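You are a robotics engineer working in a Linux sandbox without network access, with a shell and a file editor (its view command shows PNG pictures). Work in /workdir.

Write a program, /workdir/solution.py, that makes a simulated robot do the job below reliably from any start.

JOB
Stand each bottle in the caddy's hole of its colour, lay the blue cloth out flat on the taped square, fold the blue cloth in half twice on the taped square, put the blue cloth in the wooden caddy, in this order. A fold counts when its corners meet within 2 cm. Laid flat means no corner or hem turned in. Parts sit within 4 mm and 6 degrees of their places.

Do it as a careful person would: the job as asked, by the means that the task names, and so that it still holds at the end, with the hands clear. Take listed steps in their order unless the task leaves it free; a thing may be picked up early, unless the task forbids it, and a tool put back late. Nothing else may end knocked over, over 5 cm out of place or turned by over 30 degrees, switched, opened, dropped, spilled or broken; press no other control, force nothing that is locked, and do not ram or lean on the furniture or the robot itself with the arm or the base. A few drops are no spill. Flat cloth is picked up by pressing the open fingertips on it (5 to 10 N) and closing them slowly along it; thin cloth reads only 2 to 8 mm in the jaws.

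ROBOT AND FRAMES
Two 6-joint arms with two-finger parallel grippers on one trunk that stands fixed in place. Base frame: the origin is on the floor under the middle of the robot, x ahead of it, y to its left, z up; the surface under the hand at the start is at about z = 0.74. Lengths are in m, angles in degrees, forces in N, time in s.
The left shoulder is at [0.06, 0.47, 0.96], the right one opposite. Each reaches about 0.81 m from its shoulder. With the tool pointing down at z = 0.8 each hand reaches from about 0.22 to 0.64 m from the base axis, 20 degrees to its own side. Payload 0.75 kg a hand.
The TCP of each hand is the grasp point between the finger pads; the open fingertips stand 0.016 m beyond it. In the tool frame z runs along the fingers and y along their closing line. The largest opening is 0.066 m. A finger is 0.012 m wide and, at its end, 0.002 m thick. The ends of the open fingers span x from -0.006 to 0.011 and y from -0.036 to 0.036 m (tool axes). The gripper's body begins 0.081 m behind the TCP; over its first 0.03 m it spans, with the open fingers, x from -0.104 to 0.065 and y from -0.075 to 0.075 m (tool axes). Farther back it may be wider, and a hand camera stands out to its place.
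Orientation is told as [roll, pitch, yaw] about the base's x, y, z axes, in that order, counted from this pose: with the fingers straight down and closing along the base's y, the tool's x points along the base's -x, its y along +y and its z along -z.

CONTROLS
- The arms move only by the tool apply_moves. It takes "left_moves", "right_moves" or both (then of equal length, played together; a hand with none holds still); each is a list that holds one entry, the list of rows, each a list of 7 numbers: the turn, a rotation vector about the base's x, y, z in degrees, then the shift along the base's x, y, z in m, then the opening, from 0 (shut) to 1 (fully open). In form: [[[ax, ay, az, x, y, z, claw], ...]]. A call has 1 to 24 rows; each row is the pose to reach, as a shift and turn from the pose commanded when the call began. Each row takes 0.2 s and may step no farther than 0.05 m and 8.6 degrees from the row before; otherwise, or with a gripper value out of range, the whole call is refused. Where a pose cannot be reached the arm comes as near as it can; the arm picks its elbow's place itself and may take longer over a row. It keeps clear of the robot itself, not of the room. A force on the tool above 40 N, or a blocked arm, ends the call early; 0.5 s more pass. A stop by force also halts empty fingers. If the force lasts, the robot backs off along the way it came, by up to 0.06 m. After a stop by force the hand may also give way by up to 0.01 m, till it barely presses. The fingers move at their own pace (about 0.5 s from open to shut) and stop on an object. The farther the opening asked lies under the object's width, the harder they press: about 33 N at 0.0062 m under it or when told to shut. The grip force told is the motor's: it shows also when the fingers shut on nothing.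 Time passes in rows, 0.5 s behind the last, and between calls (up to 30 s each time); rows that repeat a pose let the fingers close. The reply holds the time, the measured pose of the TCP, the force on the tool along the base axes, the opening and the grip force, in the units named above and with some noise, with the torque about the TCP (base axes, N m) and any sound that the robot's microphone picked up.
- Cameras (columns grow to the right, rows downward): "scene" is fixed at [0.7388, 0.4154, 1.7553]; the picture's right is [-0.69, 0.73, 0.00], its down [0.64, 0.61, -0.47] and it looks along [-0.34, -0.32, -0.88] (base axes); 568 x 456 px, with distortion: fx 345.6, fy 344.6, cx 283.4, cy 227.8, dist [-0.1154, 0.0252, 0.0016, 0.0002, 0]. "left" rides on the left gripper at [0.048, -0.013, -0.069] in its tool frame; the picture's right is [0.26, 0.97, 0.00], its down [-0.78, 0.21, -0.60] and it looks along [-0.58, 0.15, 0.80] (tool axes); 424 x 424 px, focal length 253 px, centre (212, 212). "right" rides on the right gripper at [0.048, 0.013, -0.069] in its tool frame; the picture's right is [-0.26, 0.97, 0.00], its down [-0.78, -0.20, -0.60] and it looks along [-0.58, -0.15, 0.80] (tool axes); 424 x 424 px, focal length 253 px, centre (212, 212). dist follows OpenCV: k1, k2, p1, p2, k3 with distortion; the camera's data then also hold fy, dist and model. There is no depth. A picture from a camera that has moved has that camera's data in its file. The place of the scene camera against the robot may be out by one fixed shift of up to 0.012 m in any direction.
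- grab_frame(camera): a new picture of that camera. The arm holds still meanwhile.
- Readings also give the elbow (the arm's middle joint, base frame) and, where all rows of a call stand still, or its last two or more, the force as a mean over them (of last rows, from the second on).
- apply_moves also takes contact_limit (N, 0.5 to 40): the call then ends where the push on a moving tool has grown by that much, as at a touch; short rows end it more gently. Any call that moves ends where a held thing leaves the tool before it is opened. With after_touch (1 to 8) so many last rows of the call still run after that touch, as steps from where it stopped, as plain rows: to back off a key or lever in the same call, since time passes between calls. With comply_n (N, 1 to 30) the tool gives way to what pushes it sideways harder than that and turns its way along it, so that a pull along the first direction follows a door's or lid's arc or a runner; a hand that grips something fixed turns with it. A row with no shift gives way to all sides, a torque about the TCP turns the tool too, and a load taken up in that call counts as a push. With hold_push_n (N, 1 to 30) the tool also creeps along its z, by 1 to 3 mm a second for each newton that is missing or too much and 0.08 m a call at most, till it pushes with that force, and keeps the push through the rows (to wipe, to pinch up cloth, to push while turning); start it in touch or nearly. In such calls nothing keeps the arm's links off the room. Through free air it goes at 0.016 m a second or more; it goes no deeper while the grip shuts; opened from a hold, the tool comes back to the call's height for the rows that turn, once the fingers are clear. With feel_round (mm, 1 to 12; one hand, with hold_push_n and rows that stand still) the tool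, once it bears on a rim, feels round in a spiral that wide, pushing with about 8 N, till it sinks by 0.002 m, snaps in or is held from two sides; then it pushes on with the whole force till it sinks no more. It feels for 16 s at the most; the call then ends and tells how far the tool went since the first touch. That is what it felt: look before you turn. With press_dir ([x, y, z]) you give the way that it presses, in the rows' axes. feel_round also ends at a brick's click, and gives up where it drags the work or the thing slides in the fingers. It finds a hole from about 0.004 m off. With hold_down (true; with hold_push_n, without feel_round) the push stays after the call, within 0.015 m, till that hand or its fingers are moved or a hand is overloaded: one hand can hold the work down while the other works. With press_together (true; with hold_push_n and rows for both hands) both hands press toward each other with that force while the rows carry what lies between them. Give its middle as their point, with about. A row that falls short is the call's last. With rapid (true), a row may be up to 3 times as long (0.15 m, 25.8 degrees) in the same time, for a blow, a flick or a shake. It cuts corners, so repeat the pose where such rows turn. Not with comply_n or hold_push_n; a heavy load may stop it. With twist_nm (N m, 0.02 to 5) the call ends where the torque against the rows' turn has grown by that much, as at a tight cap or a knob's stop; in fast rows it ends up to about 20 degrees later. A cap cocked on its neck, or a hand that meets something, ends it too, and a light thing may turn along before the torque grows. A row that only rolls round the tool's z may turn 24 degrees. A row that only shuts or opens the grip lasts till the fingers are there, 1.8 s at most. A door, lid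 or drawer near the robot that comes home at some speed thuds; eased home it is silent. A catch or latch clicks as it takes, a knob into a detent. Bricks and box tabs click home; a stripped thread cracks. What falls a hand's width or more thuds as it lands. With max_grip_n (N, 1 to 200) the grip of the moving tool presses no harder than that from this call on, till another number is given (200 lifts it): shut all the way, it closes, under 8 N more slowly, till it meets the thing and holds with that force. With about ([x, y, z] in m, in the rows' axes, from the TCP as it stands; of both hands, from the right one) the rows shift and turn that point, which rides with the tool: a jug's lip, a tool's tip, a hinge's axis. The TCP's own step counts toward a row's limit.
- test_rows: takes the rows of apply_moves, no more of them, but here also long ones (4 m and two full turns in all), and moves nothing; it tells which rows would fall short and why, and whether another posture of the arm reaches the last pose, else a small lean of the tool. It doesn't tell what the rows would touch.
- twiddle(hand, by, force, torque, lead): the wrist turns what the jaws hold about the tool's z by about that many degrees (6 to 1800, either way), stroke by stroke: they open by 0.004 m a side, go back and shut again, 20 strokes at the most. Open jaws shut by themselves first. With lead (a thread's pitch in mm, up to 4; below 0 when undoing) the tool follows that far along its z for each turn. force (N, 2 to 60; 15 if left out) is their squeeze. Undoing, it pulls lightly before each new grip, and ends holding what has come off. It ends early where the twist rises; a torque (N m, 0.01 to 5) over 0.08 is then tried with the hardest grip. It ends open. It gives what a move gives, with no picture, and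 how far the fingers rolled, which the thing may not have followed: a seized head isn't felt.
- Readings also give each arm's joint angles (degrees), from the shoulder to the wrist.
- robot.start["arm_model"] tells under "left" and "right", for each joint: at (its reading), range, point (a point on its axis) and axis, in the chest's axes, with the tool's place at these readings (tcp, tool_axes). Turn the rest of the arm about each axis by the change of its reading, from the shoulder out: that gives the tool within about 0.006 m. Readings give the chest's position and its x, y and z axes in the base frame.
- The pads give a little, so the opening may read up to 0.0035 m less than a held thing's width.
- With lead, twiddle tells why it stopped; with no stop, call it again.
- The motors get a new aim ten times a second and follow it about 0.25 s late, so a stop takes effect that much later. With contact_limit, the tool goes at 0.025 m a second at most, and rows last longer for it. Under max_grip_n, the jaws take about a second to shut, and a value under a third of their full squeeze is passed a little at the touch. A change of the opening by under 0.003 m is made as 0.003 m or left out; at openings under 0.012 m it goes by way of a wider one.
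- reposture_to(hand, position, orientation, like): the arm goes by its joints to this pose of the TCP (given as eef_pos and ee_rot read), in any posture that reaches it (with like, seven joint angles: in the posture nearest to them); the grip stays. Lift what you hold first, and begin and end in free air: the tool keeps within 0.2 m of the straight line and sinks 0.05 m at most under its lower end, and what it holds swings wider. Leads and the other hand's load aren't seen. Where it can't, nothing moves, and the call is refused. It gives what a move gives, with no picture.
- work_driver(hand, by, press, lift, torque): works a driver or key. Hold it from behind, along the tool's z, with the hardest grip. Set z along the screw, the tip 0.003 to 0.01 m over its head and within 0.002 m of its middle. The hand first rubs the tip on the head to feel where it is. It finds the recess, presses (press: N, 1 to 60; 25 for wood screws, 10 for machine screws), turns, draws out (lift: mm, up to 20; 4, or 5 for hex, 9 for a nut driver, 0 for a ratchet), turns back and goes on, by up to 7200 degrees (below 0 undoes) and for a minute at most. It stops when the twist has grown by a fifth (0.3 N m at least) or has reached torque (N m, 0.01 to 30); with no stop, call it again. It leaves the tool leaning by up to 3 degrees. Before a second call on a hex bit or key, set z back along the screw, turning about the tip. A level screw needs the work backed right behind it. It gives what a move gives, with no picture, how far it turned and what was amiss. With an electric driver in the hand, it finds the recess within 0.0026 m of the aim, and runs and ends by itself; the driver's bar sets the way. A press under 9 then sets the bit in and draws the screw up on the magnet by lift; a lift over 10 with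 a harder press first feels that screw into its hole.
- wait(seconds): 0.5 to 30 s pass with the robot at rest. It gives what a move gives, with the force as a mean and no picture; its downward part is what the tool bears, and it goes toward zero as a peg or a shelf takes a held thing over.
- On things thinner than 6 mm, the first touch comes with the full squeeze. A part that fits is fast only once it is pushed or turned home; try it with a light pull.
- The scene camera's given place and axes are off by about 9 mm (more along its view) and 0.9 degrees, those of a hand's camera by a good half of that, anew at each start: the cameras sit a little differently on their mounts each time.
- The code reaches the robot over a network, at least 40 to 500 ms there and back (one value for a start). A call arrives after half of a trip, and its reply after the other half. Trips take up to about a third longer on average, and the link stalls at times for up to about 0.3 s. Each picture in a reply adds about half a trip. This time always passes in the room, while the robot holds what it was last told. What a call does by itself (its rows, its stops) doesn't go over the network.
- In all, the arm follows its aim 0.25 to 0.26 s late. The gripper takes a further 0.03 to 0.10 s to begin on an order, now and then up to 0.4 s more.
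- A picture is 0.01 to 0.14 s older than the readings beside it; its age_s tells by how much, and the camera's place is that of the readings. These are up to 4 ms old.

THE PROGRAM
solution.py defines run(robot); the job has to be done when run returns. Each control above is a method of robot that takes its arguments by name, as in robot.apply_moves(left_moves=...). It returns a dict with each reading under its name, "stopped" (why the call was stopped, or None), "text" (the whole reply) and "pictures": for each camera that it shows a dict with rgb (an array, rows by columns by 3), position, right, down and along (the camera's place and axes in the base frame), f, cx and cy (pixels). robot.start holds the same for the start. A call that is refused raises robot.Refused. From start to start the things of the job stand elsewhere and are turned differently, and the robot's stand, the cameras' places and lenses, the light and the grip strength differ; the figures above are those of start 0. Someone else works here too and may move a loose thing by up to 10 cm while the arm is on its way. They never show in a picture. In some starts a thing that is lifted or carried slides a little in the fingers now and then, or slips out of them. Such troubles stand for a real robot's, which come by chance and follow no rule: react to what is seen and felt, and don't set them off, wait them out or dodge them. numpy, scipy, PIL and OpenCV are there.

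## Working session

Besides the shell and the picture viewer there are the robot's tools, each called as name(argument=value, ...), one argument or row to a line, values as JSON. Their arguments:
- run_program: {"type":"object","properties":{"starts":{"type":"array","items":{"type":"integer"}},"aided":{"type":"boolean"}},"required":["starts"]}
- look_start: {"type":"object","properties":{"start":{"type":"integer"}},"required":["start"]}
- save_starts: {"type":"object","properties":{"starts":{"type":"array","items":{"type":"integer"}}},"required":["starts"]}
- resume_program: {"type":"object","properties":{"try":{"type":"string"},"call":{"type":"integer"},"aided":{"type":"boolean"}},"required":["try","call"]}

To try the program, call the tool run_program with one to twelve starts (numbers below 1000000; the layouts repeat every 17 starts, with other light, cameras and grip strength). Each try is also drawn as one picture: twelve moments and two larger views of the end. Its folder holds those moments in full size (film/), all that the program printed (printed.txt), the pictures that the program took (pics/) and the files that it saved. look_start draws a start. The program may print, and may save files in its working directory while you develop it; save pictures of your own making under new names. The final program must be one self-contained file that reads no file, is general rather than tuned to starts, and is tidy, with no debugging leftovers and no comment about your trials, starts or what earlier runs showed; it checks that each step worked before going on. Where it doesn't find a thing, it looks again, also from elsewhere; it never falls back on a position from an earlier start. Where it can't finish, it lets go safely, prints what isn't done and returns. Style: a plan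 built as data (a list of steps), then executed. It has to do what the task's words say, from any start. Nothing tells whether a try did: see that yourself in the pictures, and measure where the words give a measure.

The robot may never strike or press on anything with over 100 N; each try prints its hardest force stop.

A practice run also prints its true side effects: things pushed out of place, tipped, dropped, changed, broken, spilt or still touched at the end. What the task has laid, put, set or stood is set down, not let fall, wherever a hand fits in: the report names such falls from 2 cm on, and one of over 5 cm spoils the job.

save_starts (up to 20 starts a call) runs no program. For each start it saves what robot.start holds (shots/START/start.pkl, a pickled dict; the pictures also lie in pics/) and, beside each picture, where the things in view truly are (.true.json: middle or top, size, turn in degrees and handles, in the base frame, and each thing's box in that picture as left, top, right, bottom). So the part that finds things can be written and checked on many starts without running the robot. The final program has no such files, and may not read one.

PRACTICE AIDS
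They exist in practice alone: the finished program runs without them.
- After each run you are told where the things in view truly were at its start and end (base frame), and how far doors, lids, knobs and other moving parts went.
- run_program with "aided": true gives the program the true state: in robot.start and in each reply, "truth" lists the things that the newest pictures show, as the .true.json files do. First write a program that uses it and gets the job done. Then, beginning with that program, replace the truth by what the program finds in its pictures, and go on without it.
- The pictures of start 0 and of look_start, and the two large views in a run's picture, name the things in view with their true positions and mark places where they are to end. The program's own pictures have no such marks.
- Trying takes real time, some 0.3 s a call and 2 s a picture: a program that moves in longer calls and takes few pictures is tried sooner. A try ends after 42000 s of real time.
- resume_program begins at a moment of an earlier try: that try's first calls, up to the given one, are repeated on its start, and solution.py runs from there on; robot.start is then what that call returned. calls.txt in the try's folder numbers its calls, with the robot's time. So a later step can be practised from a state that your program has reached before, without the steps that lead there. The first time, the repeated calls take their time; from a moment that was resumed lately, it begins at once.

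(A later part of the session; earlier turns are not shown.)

```bash
cd /workdir/dev; V=1 timeout 550 python3 mock.py 2>&1 | grep -i "mishap\|reach\|jump\|error\|exception\|DONE\|  hold \[" | cut -c1-150 | head -40
```

```text
[13 t=13.8] DONE find the taped square
[23 t=26.0]   hold [-0.8 -0.5  0. ] [ 0.2 -0. ] [0.65, 0.65, 0.65, 0.62] foot [ -61.4 -533.8   22.3] true ([-2.4, 0.2], 0.0, 0)
[25 t=31.3]   hold [-0.2 -0.3  0.1] [0.1 0.2] [0.61, 0.61, 0.6, 0.41] foot [ -65.5 -266.1   41.4] true ([-6.5, 267.9], 0.0, 0)
[27 t=33.2]   hold [ 0.  -0.2 -0. ] [0.  0.3] [0.62, 0.62, 0.61, 0.43] foot [ -67.2 -266.5   37.2] true ([-8.2, 267.5], 0.0, 0)
[30 t=36.4]   hold [1.  4.  0.2] [-0.7 -2.7] [0.58, 0.54, 0.53, 0.52] foot [ -66.5 -262.5    4.9] true ([-7.5, 271.5], 0.0, 0)
[41 t=52.7]   hold [ 0.1 -0.   0.7] [0.  0.1] [0.72, 0.72, 0.72, 0.71] foot [-148.4 -231.6   22.2] true ([-1.4, -1.6], 0.0, 0)
[43 t=54.8]   hold [-0.  -0.1  0.1] [-0.  0.] [0.72, 0.72, 0.72, 0.72] foot [-127.8 -273.2   46.5] true ([19.2, -43.2], 0.0, 0)
[45 t=57.9]   hold [-0.3 -0.4  0.2] [ 0.  -0.1] [0.59, 0.59, 0.59, 0.43] foot [ -66.9 -322.1   41. ] true ([80.1, -92.1], 0.0, 0)
[47 t=59.8]   hold [ 0.1 -0.  -0.2] [0.  0.2] [0.6, 0.6, 0.6, 0.5] foot [ -67.7 -322.6   36.9] true ([79.3, -92.6], 0.0, 0)
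[50 t=63.0]   hold [-0.6 -0.7 -0.1] [0.5 0.8] [0.56, 0.56, 0.56, 0.43] foot [ -68.2 -323.6    4.7] true ([78.8, -93.6], 0.0, 0)
[61 t=78.3]   hold [-0.3 -0.   0.1] [ 0.3 -0.1] [0.72, 0.72, 0.72, 0.72] foot [-155.7 -459.3   22.9] true ([-1.7, 0.7], 0.0, 0)
[63 t=82.0]   hold [ 0.1 -0.2  0.8] [-0.3 -0.4] [0.62, 0.62, 0.62, 0.46] foot [ -65.4 -377.8   41.7] true ([88.6, 82.2], 0.0, 0)
[65 t=83.9]   hold [ 0.2  0.2 -0. ] [-0.2 -0.4] [0.62, 0.63, 0.63, 0.44] foot [ -67.2 -378.2   37.1] true ([86.8, 81.8], 0.0, 0)
[68 t=87.1]   hold [ 0.2 -1.4 -0.1] [-0.3  0.6] [0.64, 0.64, 0.64, 0.63] foot [ -67.  -379.9    4.7] true ([87.0, 80.1], 0.0, 0)
[79 t=103.0]   hold [ 0.  -0.4  0.5] [0.1 0. ] [0.69, 0.69, 0.69, 0.7] foot [-157.4 -341.    23.1] true ([-1.4, -1.0], 0.0, 0)
[81 t=105.1]   hold [-0.4  0.1  0.7] [ 0.1 -0.5] [0.64, 0.64, 0.64, 0.62] foot [-135.  -383.2   47.5] true ([21.0, -43.2], 0.0, 0)
[83 t=108.2]   hold [ 0.1  0.3 -0.3] [-0.1 -0.1] [0.62, 0.62, 0.62, 0.38] foot [ -65.9 -433.1   39.9] true ([90.1, -93.1], 0.0, 0)
[85 t=110.1]   hold [ 0.1  0.1 -0.1] [-0.1 -0.2] [0.62, 0.62, 0.62, 0.39] foot [ -67.  -433.6   37. ] true ([89.0, -93.6], 0.0, 0)
[88 t=113.3]   hold [1.  2.6 0.7] [-0.9 -2.3] [0.64, 0.62, 0.62, 0.45] foot [ -66.2 -431.     5.5] true ([89.8, -91.0], 0.0, 0)
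[93 t=121.0] DONE stand each bottle in its hole
[211 t=293.1] DONE lay the cloth flat on the square
[233 t=323.8] DONE fold the cloth in half
[256 t=362.6] DONE fold the cloth in half again
[276 t=394.8] DONE put the cloth in the caddy
[277 t=397.5] DONE take the hands clear
```

run_program(
  starts=[36,37,38,39,40,41,42,43,44,45,46,47],
  aided=true,
)

```text
start 36: the program ran to its end; ended at 832 s after 521 calls; force stops 0; side effects: none; picture: runs/028_start36/film.png
truly, at the start (base frame, m): white squeeze bottle middle [0.273, -0.344, 0.794], turned -15.0 degrees; violet squeeze bottle middle [0.272, -0.252, 0.794], turned -152.0 degrees; teal squeeze bottle middle [0.26, -0.41, 0.794], turned 95.0 degrees; black squeeze bottle middle [0.329, -0.507, 0.794], turned 132.0 degrees; blue cloth middle [0.6, 0.335, 0.754], its own corners [[0.644, 0.372, 0.741], [0.694, 0.321, 0.748], [0.484, 0.256, 0.741], [0.487, 0.41, 0.743]], 42% lying open; taped square top [0.432, 0.0, 0.74], turned -90.0 degrees; wooden caddy top [0.475, -0.35, 0.745], turned -90.0 degrees; wooden caddy middle [0.447, -0.35, 0.756], turned -90.0 degrees; yellow t-shirt middle [0.367, 0.338, 0.762], its own corners (two of the hem, then the upper outer ends) [[0.344, 0.389, 0.743], [0.373, 0.334, 0.742], [0.305, 0.306, 0.741], [0.482, 0.382, 0.741]], the middle of its top edge [0.402, 0.293, 0.742], 22% lying open
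truly, at the end (base frame, m): white squeeze bottle middle [0.366, -0.266, 0.799], turned 49.0 degrees; violet squeeze bottle middle [0.364, -0.322, 0.799], turned -151.0 degrees; teal squeeze bottle middle [0.364, -0.377, 0.799], turned 126.0 degrees; black squeeze bottle middle [0.364, -0.433, 0.799], turned -174.0 degrees; blue cloth middle [0.44, -0.003, 0.742], its own corners [[0.307, -0.131, 0.741], [0.516, -0.125, 0.753], [0.505, 0.123, 0.749], [0.316, 0.121, 0.741]], 86% lying open; taped square top [0.432, 0.0, 0.74], turned -90.0 degrees; wooden caddy top [0.475, -0.35, 0.745], turned -90.0 degrees; canvas post middle [0.342, 0.506, 0.766], turned 180.0 degrees; yellow t-shirt middle [0.367, 0.338, 0.762], its own corners (two of the hem, then the upper outer ends) [[0.344, 0.389, 0.743], [0.373, 0.334, 0.742], [0.305, 0.306, 0.741], [0.482, 0.382, 0.741]], the middle of its top edge [0.402, 0.293, 0.742], 22% lying open; canvas post middle [0.392, 0.506, 0.766], turned 180.0 degrees; steel ball middle [0.342, 0.554, 0.76], turned 180.0 degrees; canvas post middle [0.442, 0.506, 0.766], turned 180.0 degrees; wooden caddy middle [0.447, -0.35, 0.756], turned -90.0 degrees; steel ball middle [0.392, 0.554, 0.76], turned 180.0 degrees; steel ball middle [0.442, 0.554, 0.76], turned 180.0 degrees; canvas post middle [0.492, 0.506, 0.766], turned 180.0 degrees
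stand each bottle in its hole: the white bottle may have been moved
stand each bottle in its hole: the black bottle may have been moved
fold the cloth in half again: the fingers have not caught the cloth
fold the cloth in half again: the fingers have not caught the cloth
fold the cloth in half again: the fingers have not caught the cloth
fold the cloth in half again: the fingers have not caught the cloth
lay the cloth flat on the square: the fingers have not caught the cloth

start 37: the program ran to its end; ended at 874 s after 356 calls; force stops 0; side effects: none; picture: runs/028_start37/film.png
truly, at the start (base frame, m): white squeeze bottle middle [0.279, -0.382, 0.794], turned 180.0 degrees; violet squeeze bottle middle [0.289, -0.243, 0.794], turned 179.0 degrees; teal squeeze bottle middle [0.269, -0.492, 0.794], turned 163.0 degrees; black squeeze bottle middle [0.28, -0.326, 0.794], turned 83.0 degrees; blue cloth middle [0.623, 0.333, 0.756], its own corners [[0.648, 0.353, 0.741], [0.702, 0.299, 0.742], [0.635, 0.267, 0.743], [0.523, 0.42, 0.741]], 35% lying open; taped square top [0.432, 0.0, 0.74], turned -90.0 degrees; wooden caddy top [0.475, -0.35, 0.745], turned -90.0 degrees; wooden caddy middle [0.447, -0.35, 0.756], turned -90.0 degrees; yellow t-shirt middle [0.367, 0.338, 0.762], its own corners (two of the hem, then the upper outer ends) [[0.344, 0.389, 0.743], [0.373, 0.334, 0.742], [0.305, 0.306, 0.741], [0.482, 0.382, 0.741]], the middle of its top edge [0.402, 0.293, 0.742], 22% lying open; folded yellow t-shirt middle [0.755, -0.113, 0.771], turned -89.0 degrees
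truly, at the end (base frame, m): white squeeze bottle middle [0.367, -0.264, 0.8], turned -135.0 degrees; violet squeeze bottle middle [0.366, -0.302, 0.809], turned -132.0 degrees; teal squeeze bottle middle [0.366, -0.381, 0.799], turned -144.0 degrees; black squeeze bottle middle [0.366, -0.436, 0.799], turned 96.0 degrees; blue cloth middle [0.623, 0.333, 0.756], its own corners [[0.648, 0.353, 0.741], [0.702, 0.299, 0.742], [0.635, 0.267, 0.743], [0.523, 0.42, 0.741]], 35% lying open; taped square top [0.432, 0.0, 0.74], turned -90.0 degrees; wooden caddy top [0.476, -0.352, 0.745], turned -90.0 degrees; canvas post middle [0.342, 0.506, 0.766], turned 180.0 degrees; yellow t-shirt middle [0.367, 0.338, 0.762], its own corners (two of the hem, then the upper outer ends) [[0.344, 0.389, 0.743], [0.373, 0.334, 0.742], [0.305, 0.306, 0.741], [0.482, 0.382, 0.741]], the middle of its top edge [0.402, 0.293, 0.742], 22% lying open; canvas post middle [0.392, 0.506, 0.766], turned 180.0 degrees; steel ball middle [0.342, 0.554, 0.76], turned 180.0 degrees; canvas post middle [0.442, 0.506, 0.766], turned 180.0 degrees; steel ball middle [0.392, 0.554, 0.76], turned 180.0 degrees; wooden caddy middle [0.448, -0.352, 0.756], turned -90.0 degrees; steel ball middle [0.442, 0.554, 0.76], turned 180.0 degrees; canvas post middle [0.492, 0.506, 0.766], turned 180.0 degrees
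stand each bottle in its hole: the caddy or a bottle is not to be seen
stand each bottle in its hole: the caddy or a bottle is not to be seen
stand each bottle in its hole: the caddy or a bottle is not to be seen
stand each bottle in its hole: the caddy or a bottle is not to be seen
stand each bottle in its hole: the caddy or a bottle is not to be seen
stand each bottle in its hole: the caddy or a bottle is not to be seen
stand each bottle in its hole: the caddy or a bottle is not to be seen
stand each bottle in its hole: the caddy or a bottle is not to be seen
stand each bottle in its hole: the caddy or a bottle is not to be seen
stand each bottle in its hole: the caddy or a bottle is not to be seen
stand each bottle in its hole: the caddy or a bottle is not to be seen
stand each bottle in its hole: the caddy or a bottle is not to be seen
stand each bottle in its hole: the caddy or a bottle is not to be seen
stand each bottle in its hole: the caddy or a bottle is not to be seen
stand each bottle in its hole: the caddy or a bottle is not to be seen
stand each bottle in its hole: the caddy or a bottle is not to be seen
stand each bottle in its hole: the caddy or a bottle is not to be seen

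start 38: the program ran to its end; ended at 778 s after 529 calls; force stops 0; side effects: none; picture: runs/028_start38/film.png
truly, at the start (base frame, m): white squeeze bottle middle [0.262, -0.423, 0.794], turned -178.0 degrees; violet squeeze bottle middle [0.267, -0.244, 0.794], turned -176.0 degrees; teal squeeze bottle middle [0.321, -0.581, 0.794], turned -15.0 degrees; black squeeze bottle middle [0.277, -0.345, 0.794], turned -172.0 degrees; blue cloth middle [0.567, 0.361, 0.757], its own corners [[0.593, 0.371, 0.741], [0.634, 0.263, 0.763], [0.587, 0.404, 0.767], [0.513, 0.47, 0.742]], 31% lying open; taped square top [0.432, 0.0, 0.74], turned -90.0 degrees; wooden caddy top [0.475, -0.35, 0.745], turned -90.0 degrees; wooden caddy middle [0.447, -0.35, 0.756], turned -90.0 degrees; yellow t-shirt middle [0.367, 0.338, 0.762], its own corners (two of the hem, then the upper outer ends) [[0.344, 0.389, 0.743], [0.373, 0.334, 0.742], [0.305, 0.306, 0.741], [0.482, 0.382, 0.741]], the middle of its top edge [0.402, 0.293, 0.742], 22% lying open
truly, at the end (base frame, m): white squeeze bottle middle [0.365, -0.265, 0.799], turned -137.0 degrees; violet squeeze bottle middle [0.366, -0.322, 0.799], turned -166.0 degrees; teal squeeze bottle middle [0.366, -0.378, 0.799], turned 55.0 degrees; black squeeze bottle middle [0.366, -0.434, 0.799], turned -154.0 degrees; blue cloth middle [0.376, -0.021, 0.742], its own corners [[0.27, -0.128, 0.745], [0.373, 0.122, 0.751], [0.378, 0.127, 0.748], [0.269, -0.121, 0.741]], 52% lying open; taped square top [0.432, 0.0, 0.74], turned -90.0 degrees; wooden caddy top [0.476, -0.35, 0.745], turned -90.0 degrees; canvas post middle [0.342, 0.506, 0.766], turned 180.0 degrees; yellow t-shirt middle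 [0.367, 0.338, 0.762], its own corners (two of the hem, then the upper outer ends) [[0.344, 0.389, 0.743], [0.373, 0.334, 0.742], [0.305, 0.306, 0.741], [0.482, 0.382, 0.741]], the middle of its top edge [0.402, 0.293, 0.742], 22% lying open; canvas post middle [0.392, 0.506, 0.766], turned 180.0 degrees; canvas post middle [0.442, 0.506, 0.766], turned 180.0 degrees; wooden caddy middle [0.447, -0.35, 0.756], turned -90.0 degrees; steel ball middle [0.342, 0.554, 0.76], turned 180.0 degrees; steel ball middle [0.392, 0.554, 0.76], turned 180.0 degrees; canvas post middle [0.492, 0.506, 0.766], turned 180.0 degrees; steel ball middle [0.442, 0.554, 0.76], turned 180.0 degrees
fold the cloth in half again: the fingers have not caught the cloth
fold the cloth in half again: the fingers have not caught the cloth

start 39: the program ran to its end; ended at 787 s after 481 calls; force stops 0; side effects: none; picture: runs/028_start39/film.png
truly, at the start (base frame, m): white squeeze bottle middle [0.276, -0.516, 0.794], turned -152.0 degrees; violet squeeze bottle middle [0.338, -0.51, 0.794], turned -76.0 degrees; teal squeeze bottle middle [0.28, -0.378, 0.794], turned -115.0 degrees; black squeeze bottle middle [0.271, -0.316, 0.794], turned 177.0 degrees; blue cloth middle [0.596, 0.331, 0.756], its own corners [[0.639, 0.333, 0.741], [0.644, 0.198, 0.741], [0.507, 0.393, 0.776], [0.528, 0.427, 0.741]], 39% lying open; taped square top [0.432, 0.0, 0.74], turned -90.0 degrees; wooden caddy top [0.475, -0.35, 0.745], turned -90.0 degrees; wooden caddy middle [0.447, -0.35, 0.756], turned -90.0 degrees; yellow t-shirt middle [0.367, 0.338, 0.762], its own corners (two of the hem, then the upper outer ends) [[0.344, 0.389, 0.743], [0.373, 0.334, 0.742],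 [0.305, 0.306, 0.741], [0.482, 0.382, 0.741]], the middle of its top edge [0.402, 0.293, 0.742], 22% lying open
truly, at the end (base frame, m): white squeeze bottle middle [0.367, -0.266, 0.799], turned -86.0 degrees; violet squeeze bottle middle [0.366, -0.323, 0.799], turned -22.0 degrees; teal squeeze bottle middle [0.367, -0.379, 0.799], turned -92.0 degrees; black squeeze bottle middle [0.366, -0.434, 0.799], turned -174.0 degrees; blue cloth middle [0.479, -0.379, 0.749], its own corners [[0.423, -0.312, 0.749], [0.427, -0.317, 0.763], [0.419, -0.32, 0.765], [0.421, -0.317, 0.75]], 26% lying open; taped square top [0.432, 0.0, 0.74], turned -90.0 degrees; wooden caddy top [0.476, -0.35, 0.745], turned -90.0 degrees; canvas post middle [0.342, 0.506, 0.766], turned 180.0 degrees; yellow t-shirt middle [0.367, 0.338, 0.762], its own corners (two of the hem, then the upper outer ends) [[0.344, 0.389, 0.743], [0.373, 0.334, 0.742], [0.305, 0.306, 0.741], [0.482, 0.382, 0.741]], the middle of its top edge [0.402, 0.293, 0.742], 22% lying open; canvas post middle [0.392, 0.506, 0.766], turned 180.0 degrees; steel ball middle [0.342, 0.554, 0.76], turned 180.0 degrees; canvas post middle [0.442, 0.506, 0.766], turned 180.0 degrees; wooden caddy middle [0.448, -0.35, 0.756], turned -90.0 degrees; steel ball middle [0.392, 0.554, 0.76], turned 180.0 degrees; steel ball middle [0.442, 0.554, 0.76], turned 180.0 degrees; canvas post middle [0.492, 0.506, 0.766], turned 180.0 degrees
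stand each bottle in its hole: the violet bottle may have been moved
lay the cloth flat on the square: the fingers have not caught the cloth
lay the cloth flat on the square: the fingers have not caught the cloth
lay the cloth flat on the square: the fingers have not caught the cloth
lay the cloth flat on the square: the fingers have not caught the cloth
lay the cloth flat on the square: the fingers have not caught the cloth
lay the cloth flat on the square: the fingers have not caught the cloth
lay the cloth flat on the square: the cloth is not in the fingers
lay the cloth flat on the square: the fingers have not caught the cloth

start 40: the program ran to its end; ended at 782 s after 507 calls; force stops 0; side effects: none; picture: runs/028_start40/film.png
truly, at the start (base frame, m): white squeeze bottle middle [0.298, -0.535, 0.794], turned 150.0 degrees; violet squeeze bottle middle [0.272, -0.218, 0.794], turned -29.0 degrees; teal squeeze bottle middle [0.29, -0.399, 0.794], turned -151.0 degrees; black squeeze bottle middle [0.271, -0.299, 0.794], turned -49.0 degrees; blue cloth middle [0.616, 0.323, 0.758], its own corners [[0.647, 0.342, 0.741], [0.705, 0.318, 0.743], [0.512, 0.32, 0.764], [0.514, 0.376, 0.741]], 28% lying open; taped square top [0.432, 0.0, 0.74], turned -90.0 degrees; wooden caddy top [0.475, -0.35, 0.745], turned -90.0 degrees; wooden caddy middle [0.447, -0.35, 0.756], turned -90.0 degrees; yellow t-shirt middle [0.367, 0.338, 0.762], its own corners (two of the hem, then the upper outer ends) [[0.344, 0.389, 0.743], [0.373, 0.334, 0.742], [0.305, 0.306, 0.741], [0.482, 0.382, 0.741]], the middle of its top edge [0.402, 0.293, 0.742], 22% lying open
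truly, at the end (base frame, m): white squeeze bottle middle [0.367, -0.267, 0.799], turned -143.0 degrees; violet squeeze bottle middle [0.367, -0.322, 0.799], turned 17.0 degrees; teal squeeze bottle middle [0.367, -0.379, 0.799], turned -122.0 degrees; black squeeze bottle middle [0.367, -0.434, 0.799], turned -34.0 degrees; blue cloth middle [0.472, -0.371, 0.75], its own corners [[0.517, -0.299, 0.746], [0.518, -0.31, 0.751], [0.513, -0.283, 0.746], [0.495, -0.283, 0.746]], 29% lying open; taped square top [0.432, 0.0, 0.74], turned -90.0 degrees; wooden caddy top [0.476, -0.351, 0.745], turned -90.0 degrees; canvas post middle [0.342, 0.506, 0.766], turned 180.0 degrees; yellow t-shirt middle [0.367, 0.338, 0.762], its own corners (two of the hem, then the upper outer ends) [[0.344, 0.389, 0.743], [0.373, 0.334, 0.742], [0.305, 0.306, 0.741], [0.482, 0.382, 0.741]], the middle of its top edge [0.402, 0.293, 0.742], 22% lying open; canvas post middle [0.392, 0.506, 0.766], turned 180.0 degrees; steel ball middle [0.342, 0.554, 0.76], turned 180.0 degrees; canvas post middle [0.442, 0.506, 0.766], turned 180.0 degrees; wooden caddy middle [0.448, -0.351, 0.756], turned -90.0 degrees; steel ball middle [0.392, 0.554, 0.76], turned 180.0 degrees; steel ball middle [0.442, 0.554, 0.76], turned 180.0 degrees; canvas post middle [0.492, 0.506, 0.766], turned 180.0 degrees
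lay the cloth flat on the square: the fingers have not caught the cloth
fold the cloth in half again: the fingers have not caught the cloth
lay the cloth flat on the square: the fingers have not caught the cloth
lay the cloth flat on the square: the fingers have not caught the cloth
lay the cloth flat on the square: the fingers have not caught the cloth
lay the cloth flat on the square: the fingers have not caught the cloth
lay the cloth flat on the square: the fingers have not caught the cloth
lay the cloth flat on the square: the fingers have not caught the cloth
lay the cloth flat on the square: the fingers have not caught the cloth
lay the cloth flat on the square: the fingers have not caught the cloth
lay the cloth flat on the square: the fingers have not caught the cloth
lay the cloth flat on the square: the fingers have not caught the cloth

start 41: the program ran to its end; ended at 792 s after 542 calls; force stops 0; side effects: none; picture: runs/028_start41/film.png
truly, at the start (base frame, m): white squeeze bottle middle [0.281, -0.391, 0.794], turned -109.0 degrees; violet squeeze bottle middle [0.271, -0.213, 0.794], turned -37.0 degrees; teal squeeze bottle middle [0.373, -0.566, 0.794], turned 80.0 degrees; black squeeze bottle middle [0.283, -0.311, 0.794], turned 166.0 degrees; blue cloth middle [0.624, 0.342, 0.758], its own corners [[0.656, 0.337, 0.741], [0.698, 0.29, 0.743], [0.625, 0.294, 0.758], [0.539, 0.437, 0.741]], 28% lying open; taped square top [0.432, 0.0, 0.74], turned -90.0 degrees; wooden caddy top [0.475, -0.35, 0.745], turned -90.0 degrees; wooden caddy middle [0.447, -0.35, 0.756], turned -90.0 degrees; yellow t-shirt middle [0.367, 0.338, 0.762], its own corners (two of the hem, then the upper outer ends) [[0.344, 0.389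, 0.743], [0.373, 0.334, 0.742], [0.305, 0.306, 0.741], [0.482, 0.382, 0.741]], the middle of its top edge [0.402, 0.293, 0.742], 22% lying open
truly, at the end (base frame, m): white squeeze bottle middle [0.364, -0.267, 0.799], turned -75.0 degrees; violet squeeze bottle middle [0.364, -0.322, 0.799], turned -42.0 degrees; teal squeeze bottle middle [0.364, -0.377, 0.799], turned 144.0 degrees; black squeeze bottle middle [0.366, -0.433, 0.799], turned 178.0 degrees; blue cloth middle [0.48, -0.35, 0.749], its own corners [[0.424, -0.285, 0.748], [0.419, -0.286, 0.746], [0.409, -0.301, 0.746], [0.432, -0.281, 0.747]], 27% lying open; taped square top [0.432, 0.0, 0.74], turned -90.0 degrees; wooden caddy top [0.475, -0.35, 0.745], turned -90.0 degrees; canvas post middle [0.342, 0.506, 0.766], turned 180.0 degrees; yellow t-shirt middle [0.367, 0.338, 0.762], its own corners (two of the hem, then the upper outer ends) [[0.344, 0.389, 0.743], [0.373, 0.334, 0.742], [0.305, 0.306, 0.741], [0.482, 0.382, 0.741]], the middle of its top edge [0.402, 0.293, 0.742], 22% lying open; canvas post middle [0.392, 0.506, 0.766], turned 180.0 degrees; steel ball middle [0.342, 0.554, 0.76], turned 180.0 degrees; canvas post middle [0.442, 0.506, 0.766], turned 180.0 degrees; steel ball middle [0.392, 0.554, 0.76], turned 180.0 degrees; wooden caddy middle [0.447, -0.35, 0.756], turned -90.0 degrees; steel ball middle [0.442, 0.554, 0.76], turned 180.0 degrees; canvas post middle [0.492, 0.506, 0.766], turned 180.0 degrees
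stand each bottle in its hole: the white bottle may have been moved
lay the cloth flat on the square: the fingers have not caught the cloth
lay the cloth flat on the square: the fingers have not caught the cloth
lay the cloth flat on the square: stopped in row 2 (right hand): the held thing left the tool; the commanded pose is now the measured one

start 42: the program ran to its end; ended at 752 s after 403 calls; force stops 0; side effects: none; picture: runs/028_start42/film.png
truly, at the start (base frame, m): white squeeze bottle middle [0.284, -0.285, 0.794], turned -177.0 degrees; violet squeeze bottle middle [0.286, -0.228, 0.794], turned -152.0 degrees; teal squeeze bottle middle [0.267, -0.426, 0.794], turned 76.0 degrees; black squeeze bottle middle [0.28, -0.522, 0.794], turned -153.0 degrees; blue cloth middle [0.6, 0.345, 0.753], its own corners [[0.631, 0.347, 0.741], [0.679, 0.306, 0.741], [0.56, 0.266, 0.741], [0.505, 0.451, 0.741]], 37% lying open; taped square top [0.432, 0.0, 0.74], turned -90.0 degrees; wooden caddy top [0.475, -0.35, 0.745], turned -90.0 degrees; wooden caddy middle [0.447, -0.35, 0.756], turned -90.0 degrees; yellow t-shirt middle [0.367, 0.338, 0.762], its own corners (two of the hem, then the upper outer ends) [[0.344, 0.389, 0.743], [0.373, 0.334, 0.742], [0.305, 0.306, 0.741], [0.482, 0.382, 0.741]], the middle of its top edge [0.402, 0.293, 0.742], 22% lying open
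truly, at the end (base frame, m): white squeeze bottle middle [0.365, -0.265, 0.799], turned -164.0 degrees; violet squeeze bottle middle [0.364, -0.321, 0.799], turned -154.0 degrees; teal squeeze bottle middle [0.366, -0.377, 0.799], turned 111.0 degrees; black squeeze bottle middle [0.365, -0.434, 0.799], turned -92.0 degrees; blue cloth middle [0.484, -0.348, 0.749], its own corners [[0.54, -0.283, 0.757], [0.534, -0.276, 0.746], [0.531, -0.275, 0.747], [0.533, -0.271, 0.754]], 27% lying open; taped square top [0.432, 0.0, 0.74], turned -90.0 degrees; wooden caddy top [0.476, -0.35, 0.745], turned -90.0 degrees; canvas post middle [0.342, 0.506, 0.766], turned 180.0 degrees; yellow t-shirt middle [0.367, 0.338, 0.762], its own corners (two of the hem, then the upper outer ends) [[0.344, 0.389, 0.743], [0.373, 0.334, 0.742], [0.305, 0.306, 0.741], [0.482, 0.382, 0.742]], the middle of its top edge [0.402, 0.293, 0.742], 22% lying open; canvas post middle [0.392, 0.506, 0.766], turned 180.0 degrees; steel ball middle [0.342, 0.554, 0.76], turned 180.0 degrees; canvas post middle [0.442, 0.506, 0.766], turned 180.0 degrees; wooden caddy middle [0.448, -0.35, 0.756], turned -90.0 degrees; steel ball middle [0.392, 0.554, 0.76], turned 180.0 degrees; steel ball middle [0.442, 0.554, 0.76], turned 180.0 degrees; canvas post middle [0.492, 0.506, 0.766], turned 180.0 degrees
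lay the cloth flat on the square: the fingers have not caught the cloth
lay the cloth flat on the square: the fingers have not caught the cloth
lay the cloth flat on the square: the fingers have not caught the cloth
lay the cloth flat on the square: the fingers have not caught the cloth
lay the cloth flat on the square: the fingers have not caught the cloth
lay the cloth flat on the square: the fingers have not caught the cloth
lay the cloth flat on the square: the fingers have not caught the cloth
lay the cloth flat on the square: the fingers have not caught the cloth

start 43: the program ran to its end; ended at 784 s after 513 calls; force stops 0; side effects: none; picture: runs/028_start43/film.png
truly, at the start (base frame, m): white squeeze bottle middle [0.273, -0.414, 0.794], turned 14.0 degrees; violet squeeze bottle middle [0.273, -0.294, 0.794], turned -92.0 degrees; teal squeeze bottle middle [0.306, -0.534, 0.794], turned 5.0 degrees; black squeeze bottle middle [0.29, -0.352, 0.794], turned -5.0 degrees; blue cloth middle [0.567, 0.361, 0.757], its own corners [[0.593, 0.371, 0.741], [0.634, 0.263, 0.763], [0.587, 0.404, 0.767], [0.513, 0.47, 0.742]], 31% lying open; taped square top [0.432, 0.0, 0.74], turned -90.0 degrees; wooden caddy top [0.475, -0.35, 0.745], turned -90.0 degrees; wooden caddy middle [0.447, -0.35, 0.756], turned -90.0 degrees; yellow t-shirt middle [0.367, 0.338, 0.762], its own corners (two of the hem, then the upper outer ends) [[0.344, 0.389, 0.743], [0.373, 0.334, 0.742], [0.305, 0.306, 0.741], [0.482, 0.382, 0.741]], the middle of its top edge [0.402, 0.293, 0.742], 22% lying open
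truly, at the end (base frame, m): white squeeze bottle middle [0.366, -0.266, 0.799], turned 51.0 degrees; violet squeeze bottle middle [0.366, -0.321, 0.799], turned 34.0 degrees; teal squeeze bottle middle [0.365, -0.378, 0.799], turned 75.0 degrees; black squeeze bottle middle [0.366, -0.433, 0.799], turned 11.0 degrees; blue cloth middle [0.401, 0.014, 0.749], its own corners [[0.221, 0.047, 0.742], [0.449, 0.048, 0.741], [0.566, -0.05, 0.757], [0.399, 0.057, 0.741]], 43% lying open; taped square top [0.432, 0.0, 0.74], turned -90.0 degrees; wooden caddy top [0.475, -0.35, 0.745], turned -90.0 degrees; canvas post middle [0.342, 0.506, 0.766], turned 180.0 degrees; yellow t-shirt middle [0.367, 0.338, 0.762], its own corners (two of the hem, then the upper outer ends) [[0.344, 0.389, 0.743], [0.373, 0.334, 0.742], [0.305, 0.306, 0.741], [0.482, 0.382, 0.741]], the middle of its top edge [0.402, 0.293, 0.742], 22% lying open; canvas post middle [0.392, 0.506, 0.766], turned 180.0 degrees; canvas post middle [0.442, 0.506, 0.766], turned 180.0 degrees; wooden caddy middle [0.447, -0.35, 0.756], turned -90.0 degrees; steel ball middle [0.392, 0.554, 0.76], turned 180.0 degrees; steel ball middle [0.442, 0.554, 0.76], turned 180.0 degrees; canvas post middle [0.492, 0.506, 0.766], turned 180.0 degrees; parts board middle [0.442, 0.53, 0.746], turned -90.0 degrees
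stand each bottle in its hole: the white bottle may have been moved
lay the cloth flat on the square: stopped in row 2 (right hand): the held thing left the tool; the commanded pose is now the measured one
lay the cloth flat on the square: the trailing cloth shows no tip to take
lay the cloth flat on the square: stopped in row 2 (left hand): the held thing left the tool; the commanded pose is now the measured one

start 44: the program ran to its end; ended at 796 s after 504 calls; force stops 0; side effects: none; picture: runs/028_start44/film.png
truly, at the start (base frame, m): white squeeze bottle middle [0.264, -0.428, 0.794], turned 82.0 degrees; violet squeeze bottle middle [0.285, -0.254, 0.794], turned 159.0 degrees; teal squeeze bottle middle [0.34, -0.55, 0.794], turned 38.0 degrees; black squeeze bottle middle [0.295, -0.314, 0.794], turned 176.0 degrees; blue cloth middle [0.613, 0.335, 0.762], its own corners [[0.635, 0.346, 0.741], [0.66, 0.231, 0.741], [0.653, 0.345, 0.798], [0.528, 0.386, 0.741]], 30% lying open; taped square top [0.432, 0.0, 0.74], turned -90.0 degrees; wooden caddy top [0.475, -0.35, 0.745], turned -90.0 degrees; wooden caddy middle [0.447, -0.35, 0.756], turned -90.0 degrees; yellow t-shirt middle [0.367, 0.338, 0.762], its own corners (two of the hem, then the upper outer ends) [[0.344, 0.389, 0.743], [0.373, 0.334, 0.742], [0.305, 0.306, 0.741], [0.482, 0.382, 0.741]], the middle of its top edge [0.402, 0.293, 0.742], 22% lying open
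truly, at the end (base frame, m): white squeeze bottle middle [0.368, -0.267, 0.799], turned 114.0 degrees; violet squeeze bottle middle [0.368, -0.321, 0.799], turned -28.0 degrees; teal squeeze bottle middle [0.367, -0.378, 0.799], turned 100.0 degrees; black squeeze bottle middle [0.367, -0.435, 0.799], turned -140.0 degrees; blue cloth middle [0.474, -0.378, 0.751], its own corners [[0.524, -0.309, 0.746], [0.512, -0.303, 0.751], [0.515, -0.301, 0.749], [0.525, -0.307, 0.749]], 25% lying open; taped square top [0.432, 0.0, 0.74], turned -90.0 degrees; wooden caddy top [0.477, -0.351, 0.745], turned -90.0 degrees; canvas post middle [0.342, 0.506, 0.766], turned 180.0 degrees; yellow t-shirt middle [0.367, 0.338, 0.762], its own corners (two of the hem, then the upper outer ends) [[0.344, 0.389, 0.743], [0.373, 0.334, 0.742], [0.305, 0.306, 0.741], [0.482, 0.382, 0.741]], the middle of its top edge [0.402, 0.293, 0.742], 22% lying open; canvas post middle [0.392, 0.506, 0.766], turned 180.0 degrees; steel ball middle [0.342, 0.554, 0.76], turned 180.0 degrees; wooden caddy middle [0.448, -0.351, 0.756], turned -90.0 degrees; canvas post middle [0.442, 0.506, 0.766], turned 180.0 degrees; steel ball middle [0.392, 0.554, 0.76], turned 180.0 degrees; steel ball middle [0.442, 0.554, 0.76], turned 180.0 degrees; canvas post middle [0.492, 0.506, 0.766], turned 180.0 degrees
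stand each bottle in its hole: the white bottle may have been moved
lay the cloth flat on the square: the fingers have not caught the cloth
lay the cloth flat on the square: the fingers have not caught the cloth
lay the cloth flat on the square: the fingers have not caught the cloth
lay the cloth flat on the square: the fingers have not caught the cloth
lay the cloth flat on the square: the fingers have not caught the cloth
lay the cloth flat on the square: the fingers have not caught the cloth
lay the cloth flat on the square: the fingers have not caught the cloth
lay the cloth flat on the square: the fingers have not caught the cloth
lay the cloth flat on the square: the fingers have not caught the cloth

start 45: the program ran to its end; ended at 849 s after 481 calls; force stops 0; side effects: none; picture: runs/028_start45/film.png
truly, at the start (base frame, m): white squeeze bottle middle [0.369, -0.534, 0.794], turned -125.0 degrees; violet squeeze bottle middle [0.317, -0.239, 0.794], turned 8.0 degrees; teal squeeze bottle middle [0.319, -0.426, 0.794], turned -178.0 degrees; black squeeze bottle middle [0.318, -0.329, 0.794], turned -60.0 degrees; blue cloth middle [0.66, 0.342, 0.756], its own corners [[0.687, 0.364, 0.741], [0.733, 0.297, 0.755], [0.724, 0.338, 0.794], [0.547, 0.42, 0.741]], 32% lying open; taped square top [0.482, 0.0, 0.74], turned -90.0 degrees; wooden caddy top [0.525, -0.35, 0.745], turned -90.0 degrees; wooden caddy middle [0.497, -0.35, 0.756], turned -90.0 degrees; yellow t-shirt middle [0.417, 0.338, 0.762], its own corners (two of the hem, then the upper outer ends) [[0.394, 0.389, 0.743], [0.423, 0.334, 0.742], [0.355, 0.305, 0.741], [0.532, 0.382, 0.741]], the middle of its top edge [0.452, 0.293, 0.742], 22% lying open
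truly, at the end (base frame, m): white squeeze bottle middle [0.416, -0.266, 0.799], turned -63.0 degrees; violet squeeze bottle middle [0.416, -0.322, 0.799], turned 14.0 degrees; teal squeeze bottle middle [0.416, -0.378, 0.799], turned -134.0 degrees; black squeeze bottle middle [0.415, -0.433, 0.799], turned -43.0 degrees; blue cloth middle [0.558, -0.014, 0.745], its own corners [[0.625, 0.163, 0.755], [0.459, -0.019, 0.741], [0.573, -0.193, 0.749], [0.473, -0.004, 0.747]], 50% lying open; taped square top [0.482, 0.0, 0.74], turned -90.0 degrees; wooden caddy top [0.525, -0.35, 0.745], turned -90.0 degrees; canvas post middle [0.392, 0.506, 0.766], turned 180.0 degrees; yellow t-shirt middle [0.417, 0.338, 0.762], its own corners (two of the hem, then the upper outer ends) [[0.394, 0.389, 0.743], [0.423, 0.334, 0.742], [0.355, 0.305, 0.741], [0.532, 0.382, 0.741]], the middle of its top edge [0.452, 0.293, 0.742], 22% lying open; canvas post middle [0.442, 0.506, 0.766], turned 180.0 degrees; steel ball middle [0.392, 0.554, 0.76], turned 180.0 degrees; canvas post middle [0.492, 0.506, 0.766], turned 180.0 degrees; steel ball middle [0.442, 0.554, 0.76], turned 180.0 degrees; wooden caddy middle [0.497, -0.35, 0.756], turned -90.0 degrees; steel ball middle [0.492, 0.554, 0.76], turned 180.0 degrees; canvas post middle [0.542, 0.506, 0.766], turned 180.0 degrees
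lay the cloth flat on the square: the fingers have not caught the cloth

start 46: the program ran to its end; ended at 819 s after 545 calls; force stops 0; side effects: none; picture: runs/028_start46/film.png
truly, at the start (base frame, m): white squeeze bottle middle [0.323, -0.564, 0.794], turned -179.0 degrees; violet squeeze bottle middle [0.273, -0.246, 0.794], turned -94.0 degrees; teal squeeze bottle middle [0.274, -0.399, 0.794], turned -169.0 degrees; black squeeze bottle middle [0.286, -0.313, 0.794], turned 179.0 degrees; blue cloth middle [0.593, 0.301, 0.752], its own corners [[0.635, 0.321, 0.741], [0.625, 0.212, 0.741], [0.561, 0.204, 0.746], [0.503, 0.41, 0.741]], 47% lying open; taped square top [0.432, 0.0, 0.74], turned -90.0 degrees; wooden caddy top [0.475, -0.35, 0.745], turned -90.0 degrees; wooden caddy middle [0.447, -0.35, 0.756], turned -90.0 degrees; yellow t-shirt middle [0.367, 0.338, 0.762], its own corners (two of the hem, then the upper outer ends) [[0.344, 0.389, 0.743], [0.373, 0.334, 0.742], [0.305, 0.306, 0.741], [0.482, 0.382, 0.741]], the middle of its top edge [0.402, 0.293, 0.742], 22% lying open
truly, at the end (base frame, m): white squeeze bottle middle [0.364, -0.265, 0.799], turned -108.0 degrees; violet squeeze bottle middle [0.364, -0.322, 0.799], turned -64.0 degrees; teal squeeze bottle middle [0.365, -0.377, 0.799], turned -140.0 degrees; black squeeze bottle middle [0.365, -0.433, 0.799], turned -175.0 degrees; blue cloth middle [0.475, -0.34, 0.75], its own corners [[0.523, -0.261, 0.748], [0.531, -0.273, 0.746], [0.542, -0.294, 0.763], [0.54, -0.291, 0.756]], 29% lying open; taped square top [0.432, 0.0, 0.74], turned -90.0 degrees; wooden caddy top [0.475, -0.35, 0.745], turned -90.0 degrees; canvas post middle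 [0.342, 0.506, 0.766], turned 180.0 degrees; yellow t-shirt middle [0.367, 0.338, 0.762], its own corners (two of the hem, then the upper outer ends) [[0.344, 0.389, 0.743], [0.373, 0.334, 0.742], [0.305, 0.306, 0.741], [0.482, 0.382, 0.741]], the middle of its top edge [0.402, 0.293, 0.742], 22% lying open; canvas post middle [0.392, 0.506, 0.766], turned 180.0 degrees; steel ball middle [0.342, 0.554, 0.76], turned 180.0 degrees; canvas post middle [0.442, 0.506, 0.766], turned 180.0 degrees; steel ball middle [0.392, 0.554, 0.76], turned 180.0 degrees; wooden caddy middle [0.447, -0.35, 0.756], turned -90.0 degrees; steel ball middle [0.442, 0.554, 0.76], turned 180.0 degrees; canvas post middle [0.492, 0.506, 0.766], turned 180.0 degrees
stand each bottle in its hole: the bottle has slid down in the fingers
lay the cloth flat on the square: the fingers have not caught the cloth
lay the cloth flat on the square: the fingers have not caught the cloth
lay the cloth flat on the square: the trailing cloth shows no tip to take
fold the cloth in half again: the fingers have not caught the cloth

start 47: the program ran to its end; ended at 815 s after 507 calls; force stops 0; side effects: none; picture: runs/028_start47/film.png
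truly, at the start (base frame, m): white squeeze bottle middle [0.359, -0.511, 0.794], turned 157.0 degrees; violet squeeze bottle middle [0.267, -0.386, 0.794], turned 134.0 degrees; teal squeeze bottle middle [0.286, -0.487, 0.794], turned -68.0 degrees; black squeeze bottle middle [0.268, -0.251, 0.794], turned 152.0 degrees; blue cloth middle [0.598, 0.334, 0.755], its own corners [[0.63, 0.341, 0.741], [0.674, 0.287, 0.743], [0.562, 0.406, 0.765], [0.497, 0.418, 0.741]], 32% lying open; taped square top [0.432, 0.0, 0.74], turned -90.0 degrees; wooden caddy top [0.475, -0.35, 0.745], turned -90.0 degrees; wooden caddy middle [0.447, -0.35, 0.756], turned -90.0 degrees; yellow t-shirt middle [0.367, 0.338, 0.762], its own corners (two of the hem, then the upper outer ends) [[0.344, 0.389, 0.743], [0.373, 0.334, 0.742], [0.305, 0.306, 0.741], [0.482, 0.382, 0.741]], the middle of its top edge [0.402, 0.293, 0.742], 22% lying open
truly, at the end (base frame, m): white squeeze bottle middle [0.365, -0.266, 0.799], turned -141.0 degrees; violet squeeze bottle middle [0.365, -0.322, 0.799], turned 158.0 degrees; teal squeeze bottle middle [0.364, -0.378, 0.799], turned -15.0 degrees; black squeeze bottle middle [0.365, -0.433, 0.799], turned 151.0 degrees; blue cloth middle [0.429, -0.025, 0.741], its own corners [[0.302, -0.161, 0.747], [0.573, -0.14, 0.741], [0.56, 0.109, 0.745], [0.288, 0.088, 0.741]], 99% lying open; taped square top [0.432, 0.0, 0.74], turned -90.0 degrees; wooden caddy top [0.475, -0.35, 0.745], turned -90.0 degrees; canvas post middle [0.342, 0.506, 0.766], turned 180.0 degrees; yellow t-shirt middle [0.367, 0.338, 0.762], its own corners (two of the hem, then the upper outer ends) [[0.344, 0.389, 0.743], [0.373, 0.334, 0.742], [0.305, 0.306,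 0.741], [0.482, 0.382, 0.741]], the middle of its top edge [0.402, 0.293, 0.742], 22% lying open; canvas post middle [0.392, 0.506, 0.766], turned 180.0 degrees; steel ball middle [0.342, 0.554, 0.76], turned 180.0 degrees; wooden caddy middle [0.447, -0.35, 0.756], turned -90.0 degrees; canvas post middle [0.442, 0.506, 0.766], turned 180.0 degrees; steel ball middle [0.392, 0.554, 0.76], turned -180.0 degrees; steel ball middle [0.442, 0.554, 0.76], turned -180.0 degrees; canvas post middle [0.492, 0.506, 0.766], turned 180.0 degrees
stand each bottle in its hole: the white bottle may have been moved
```

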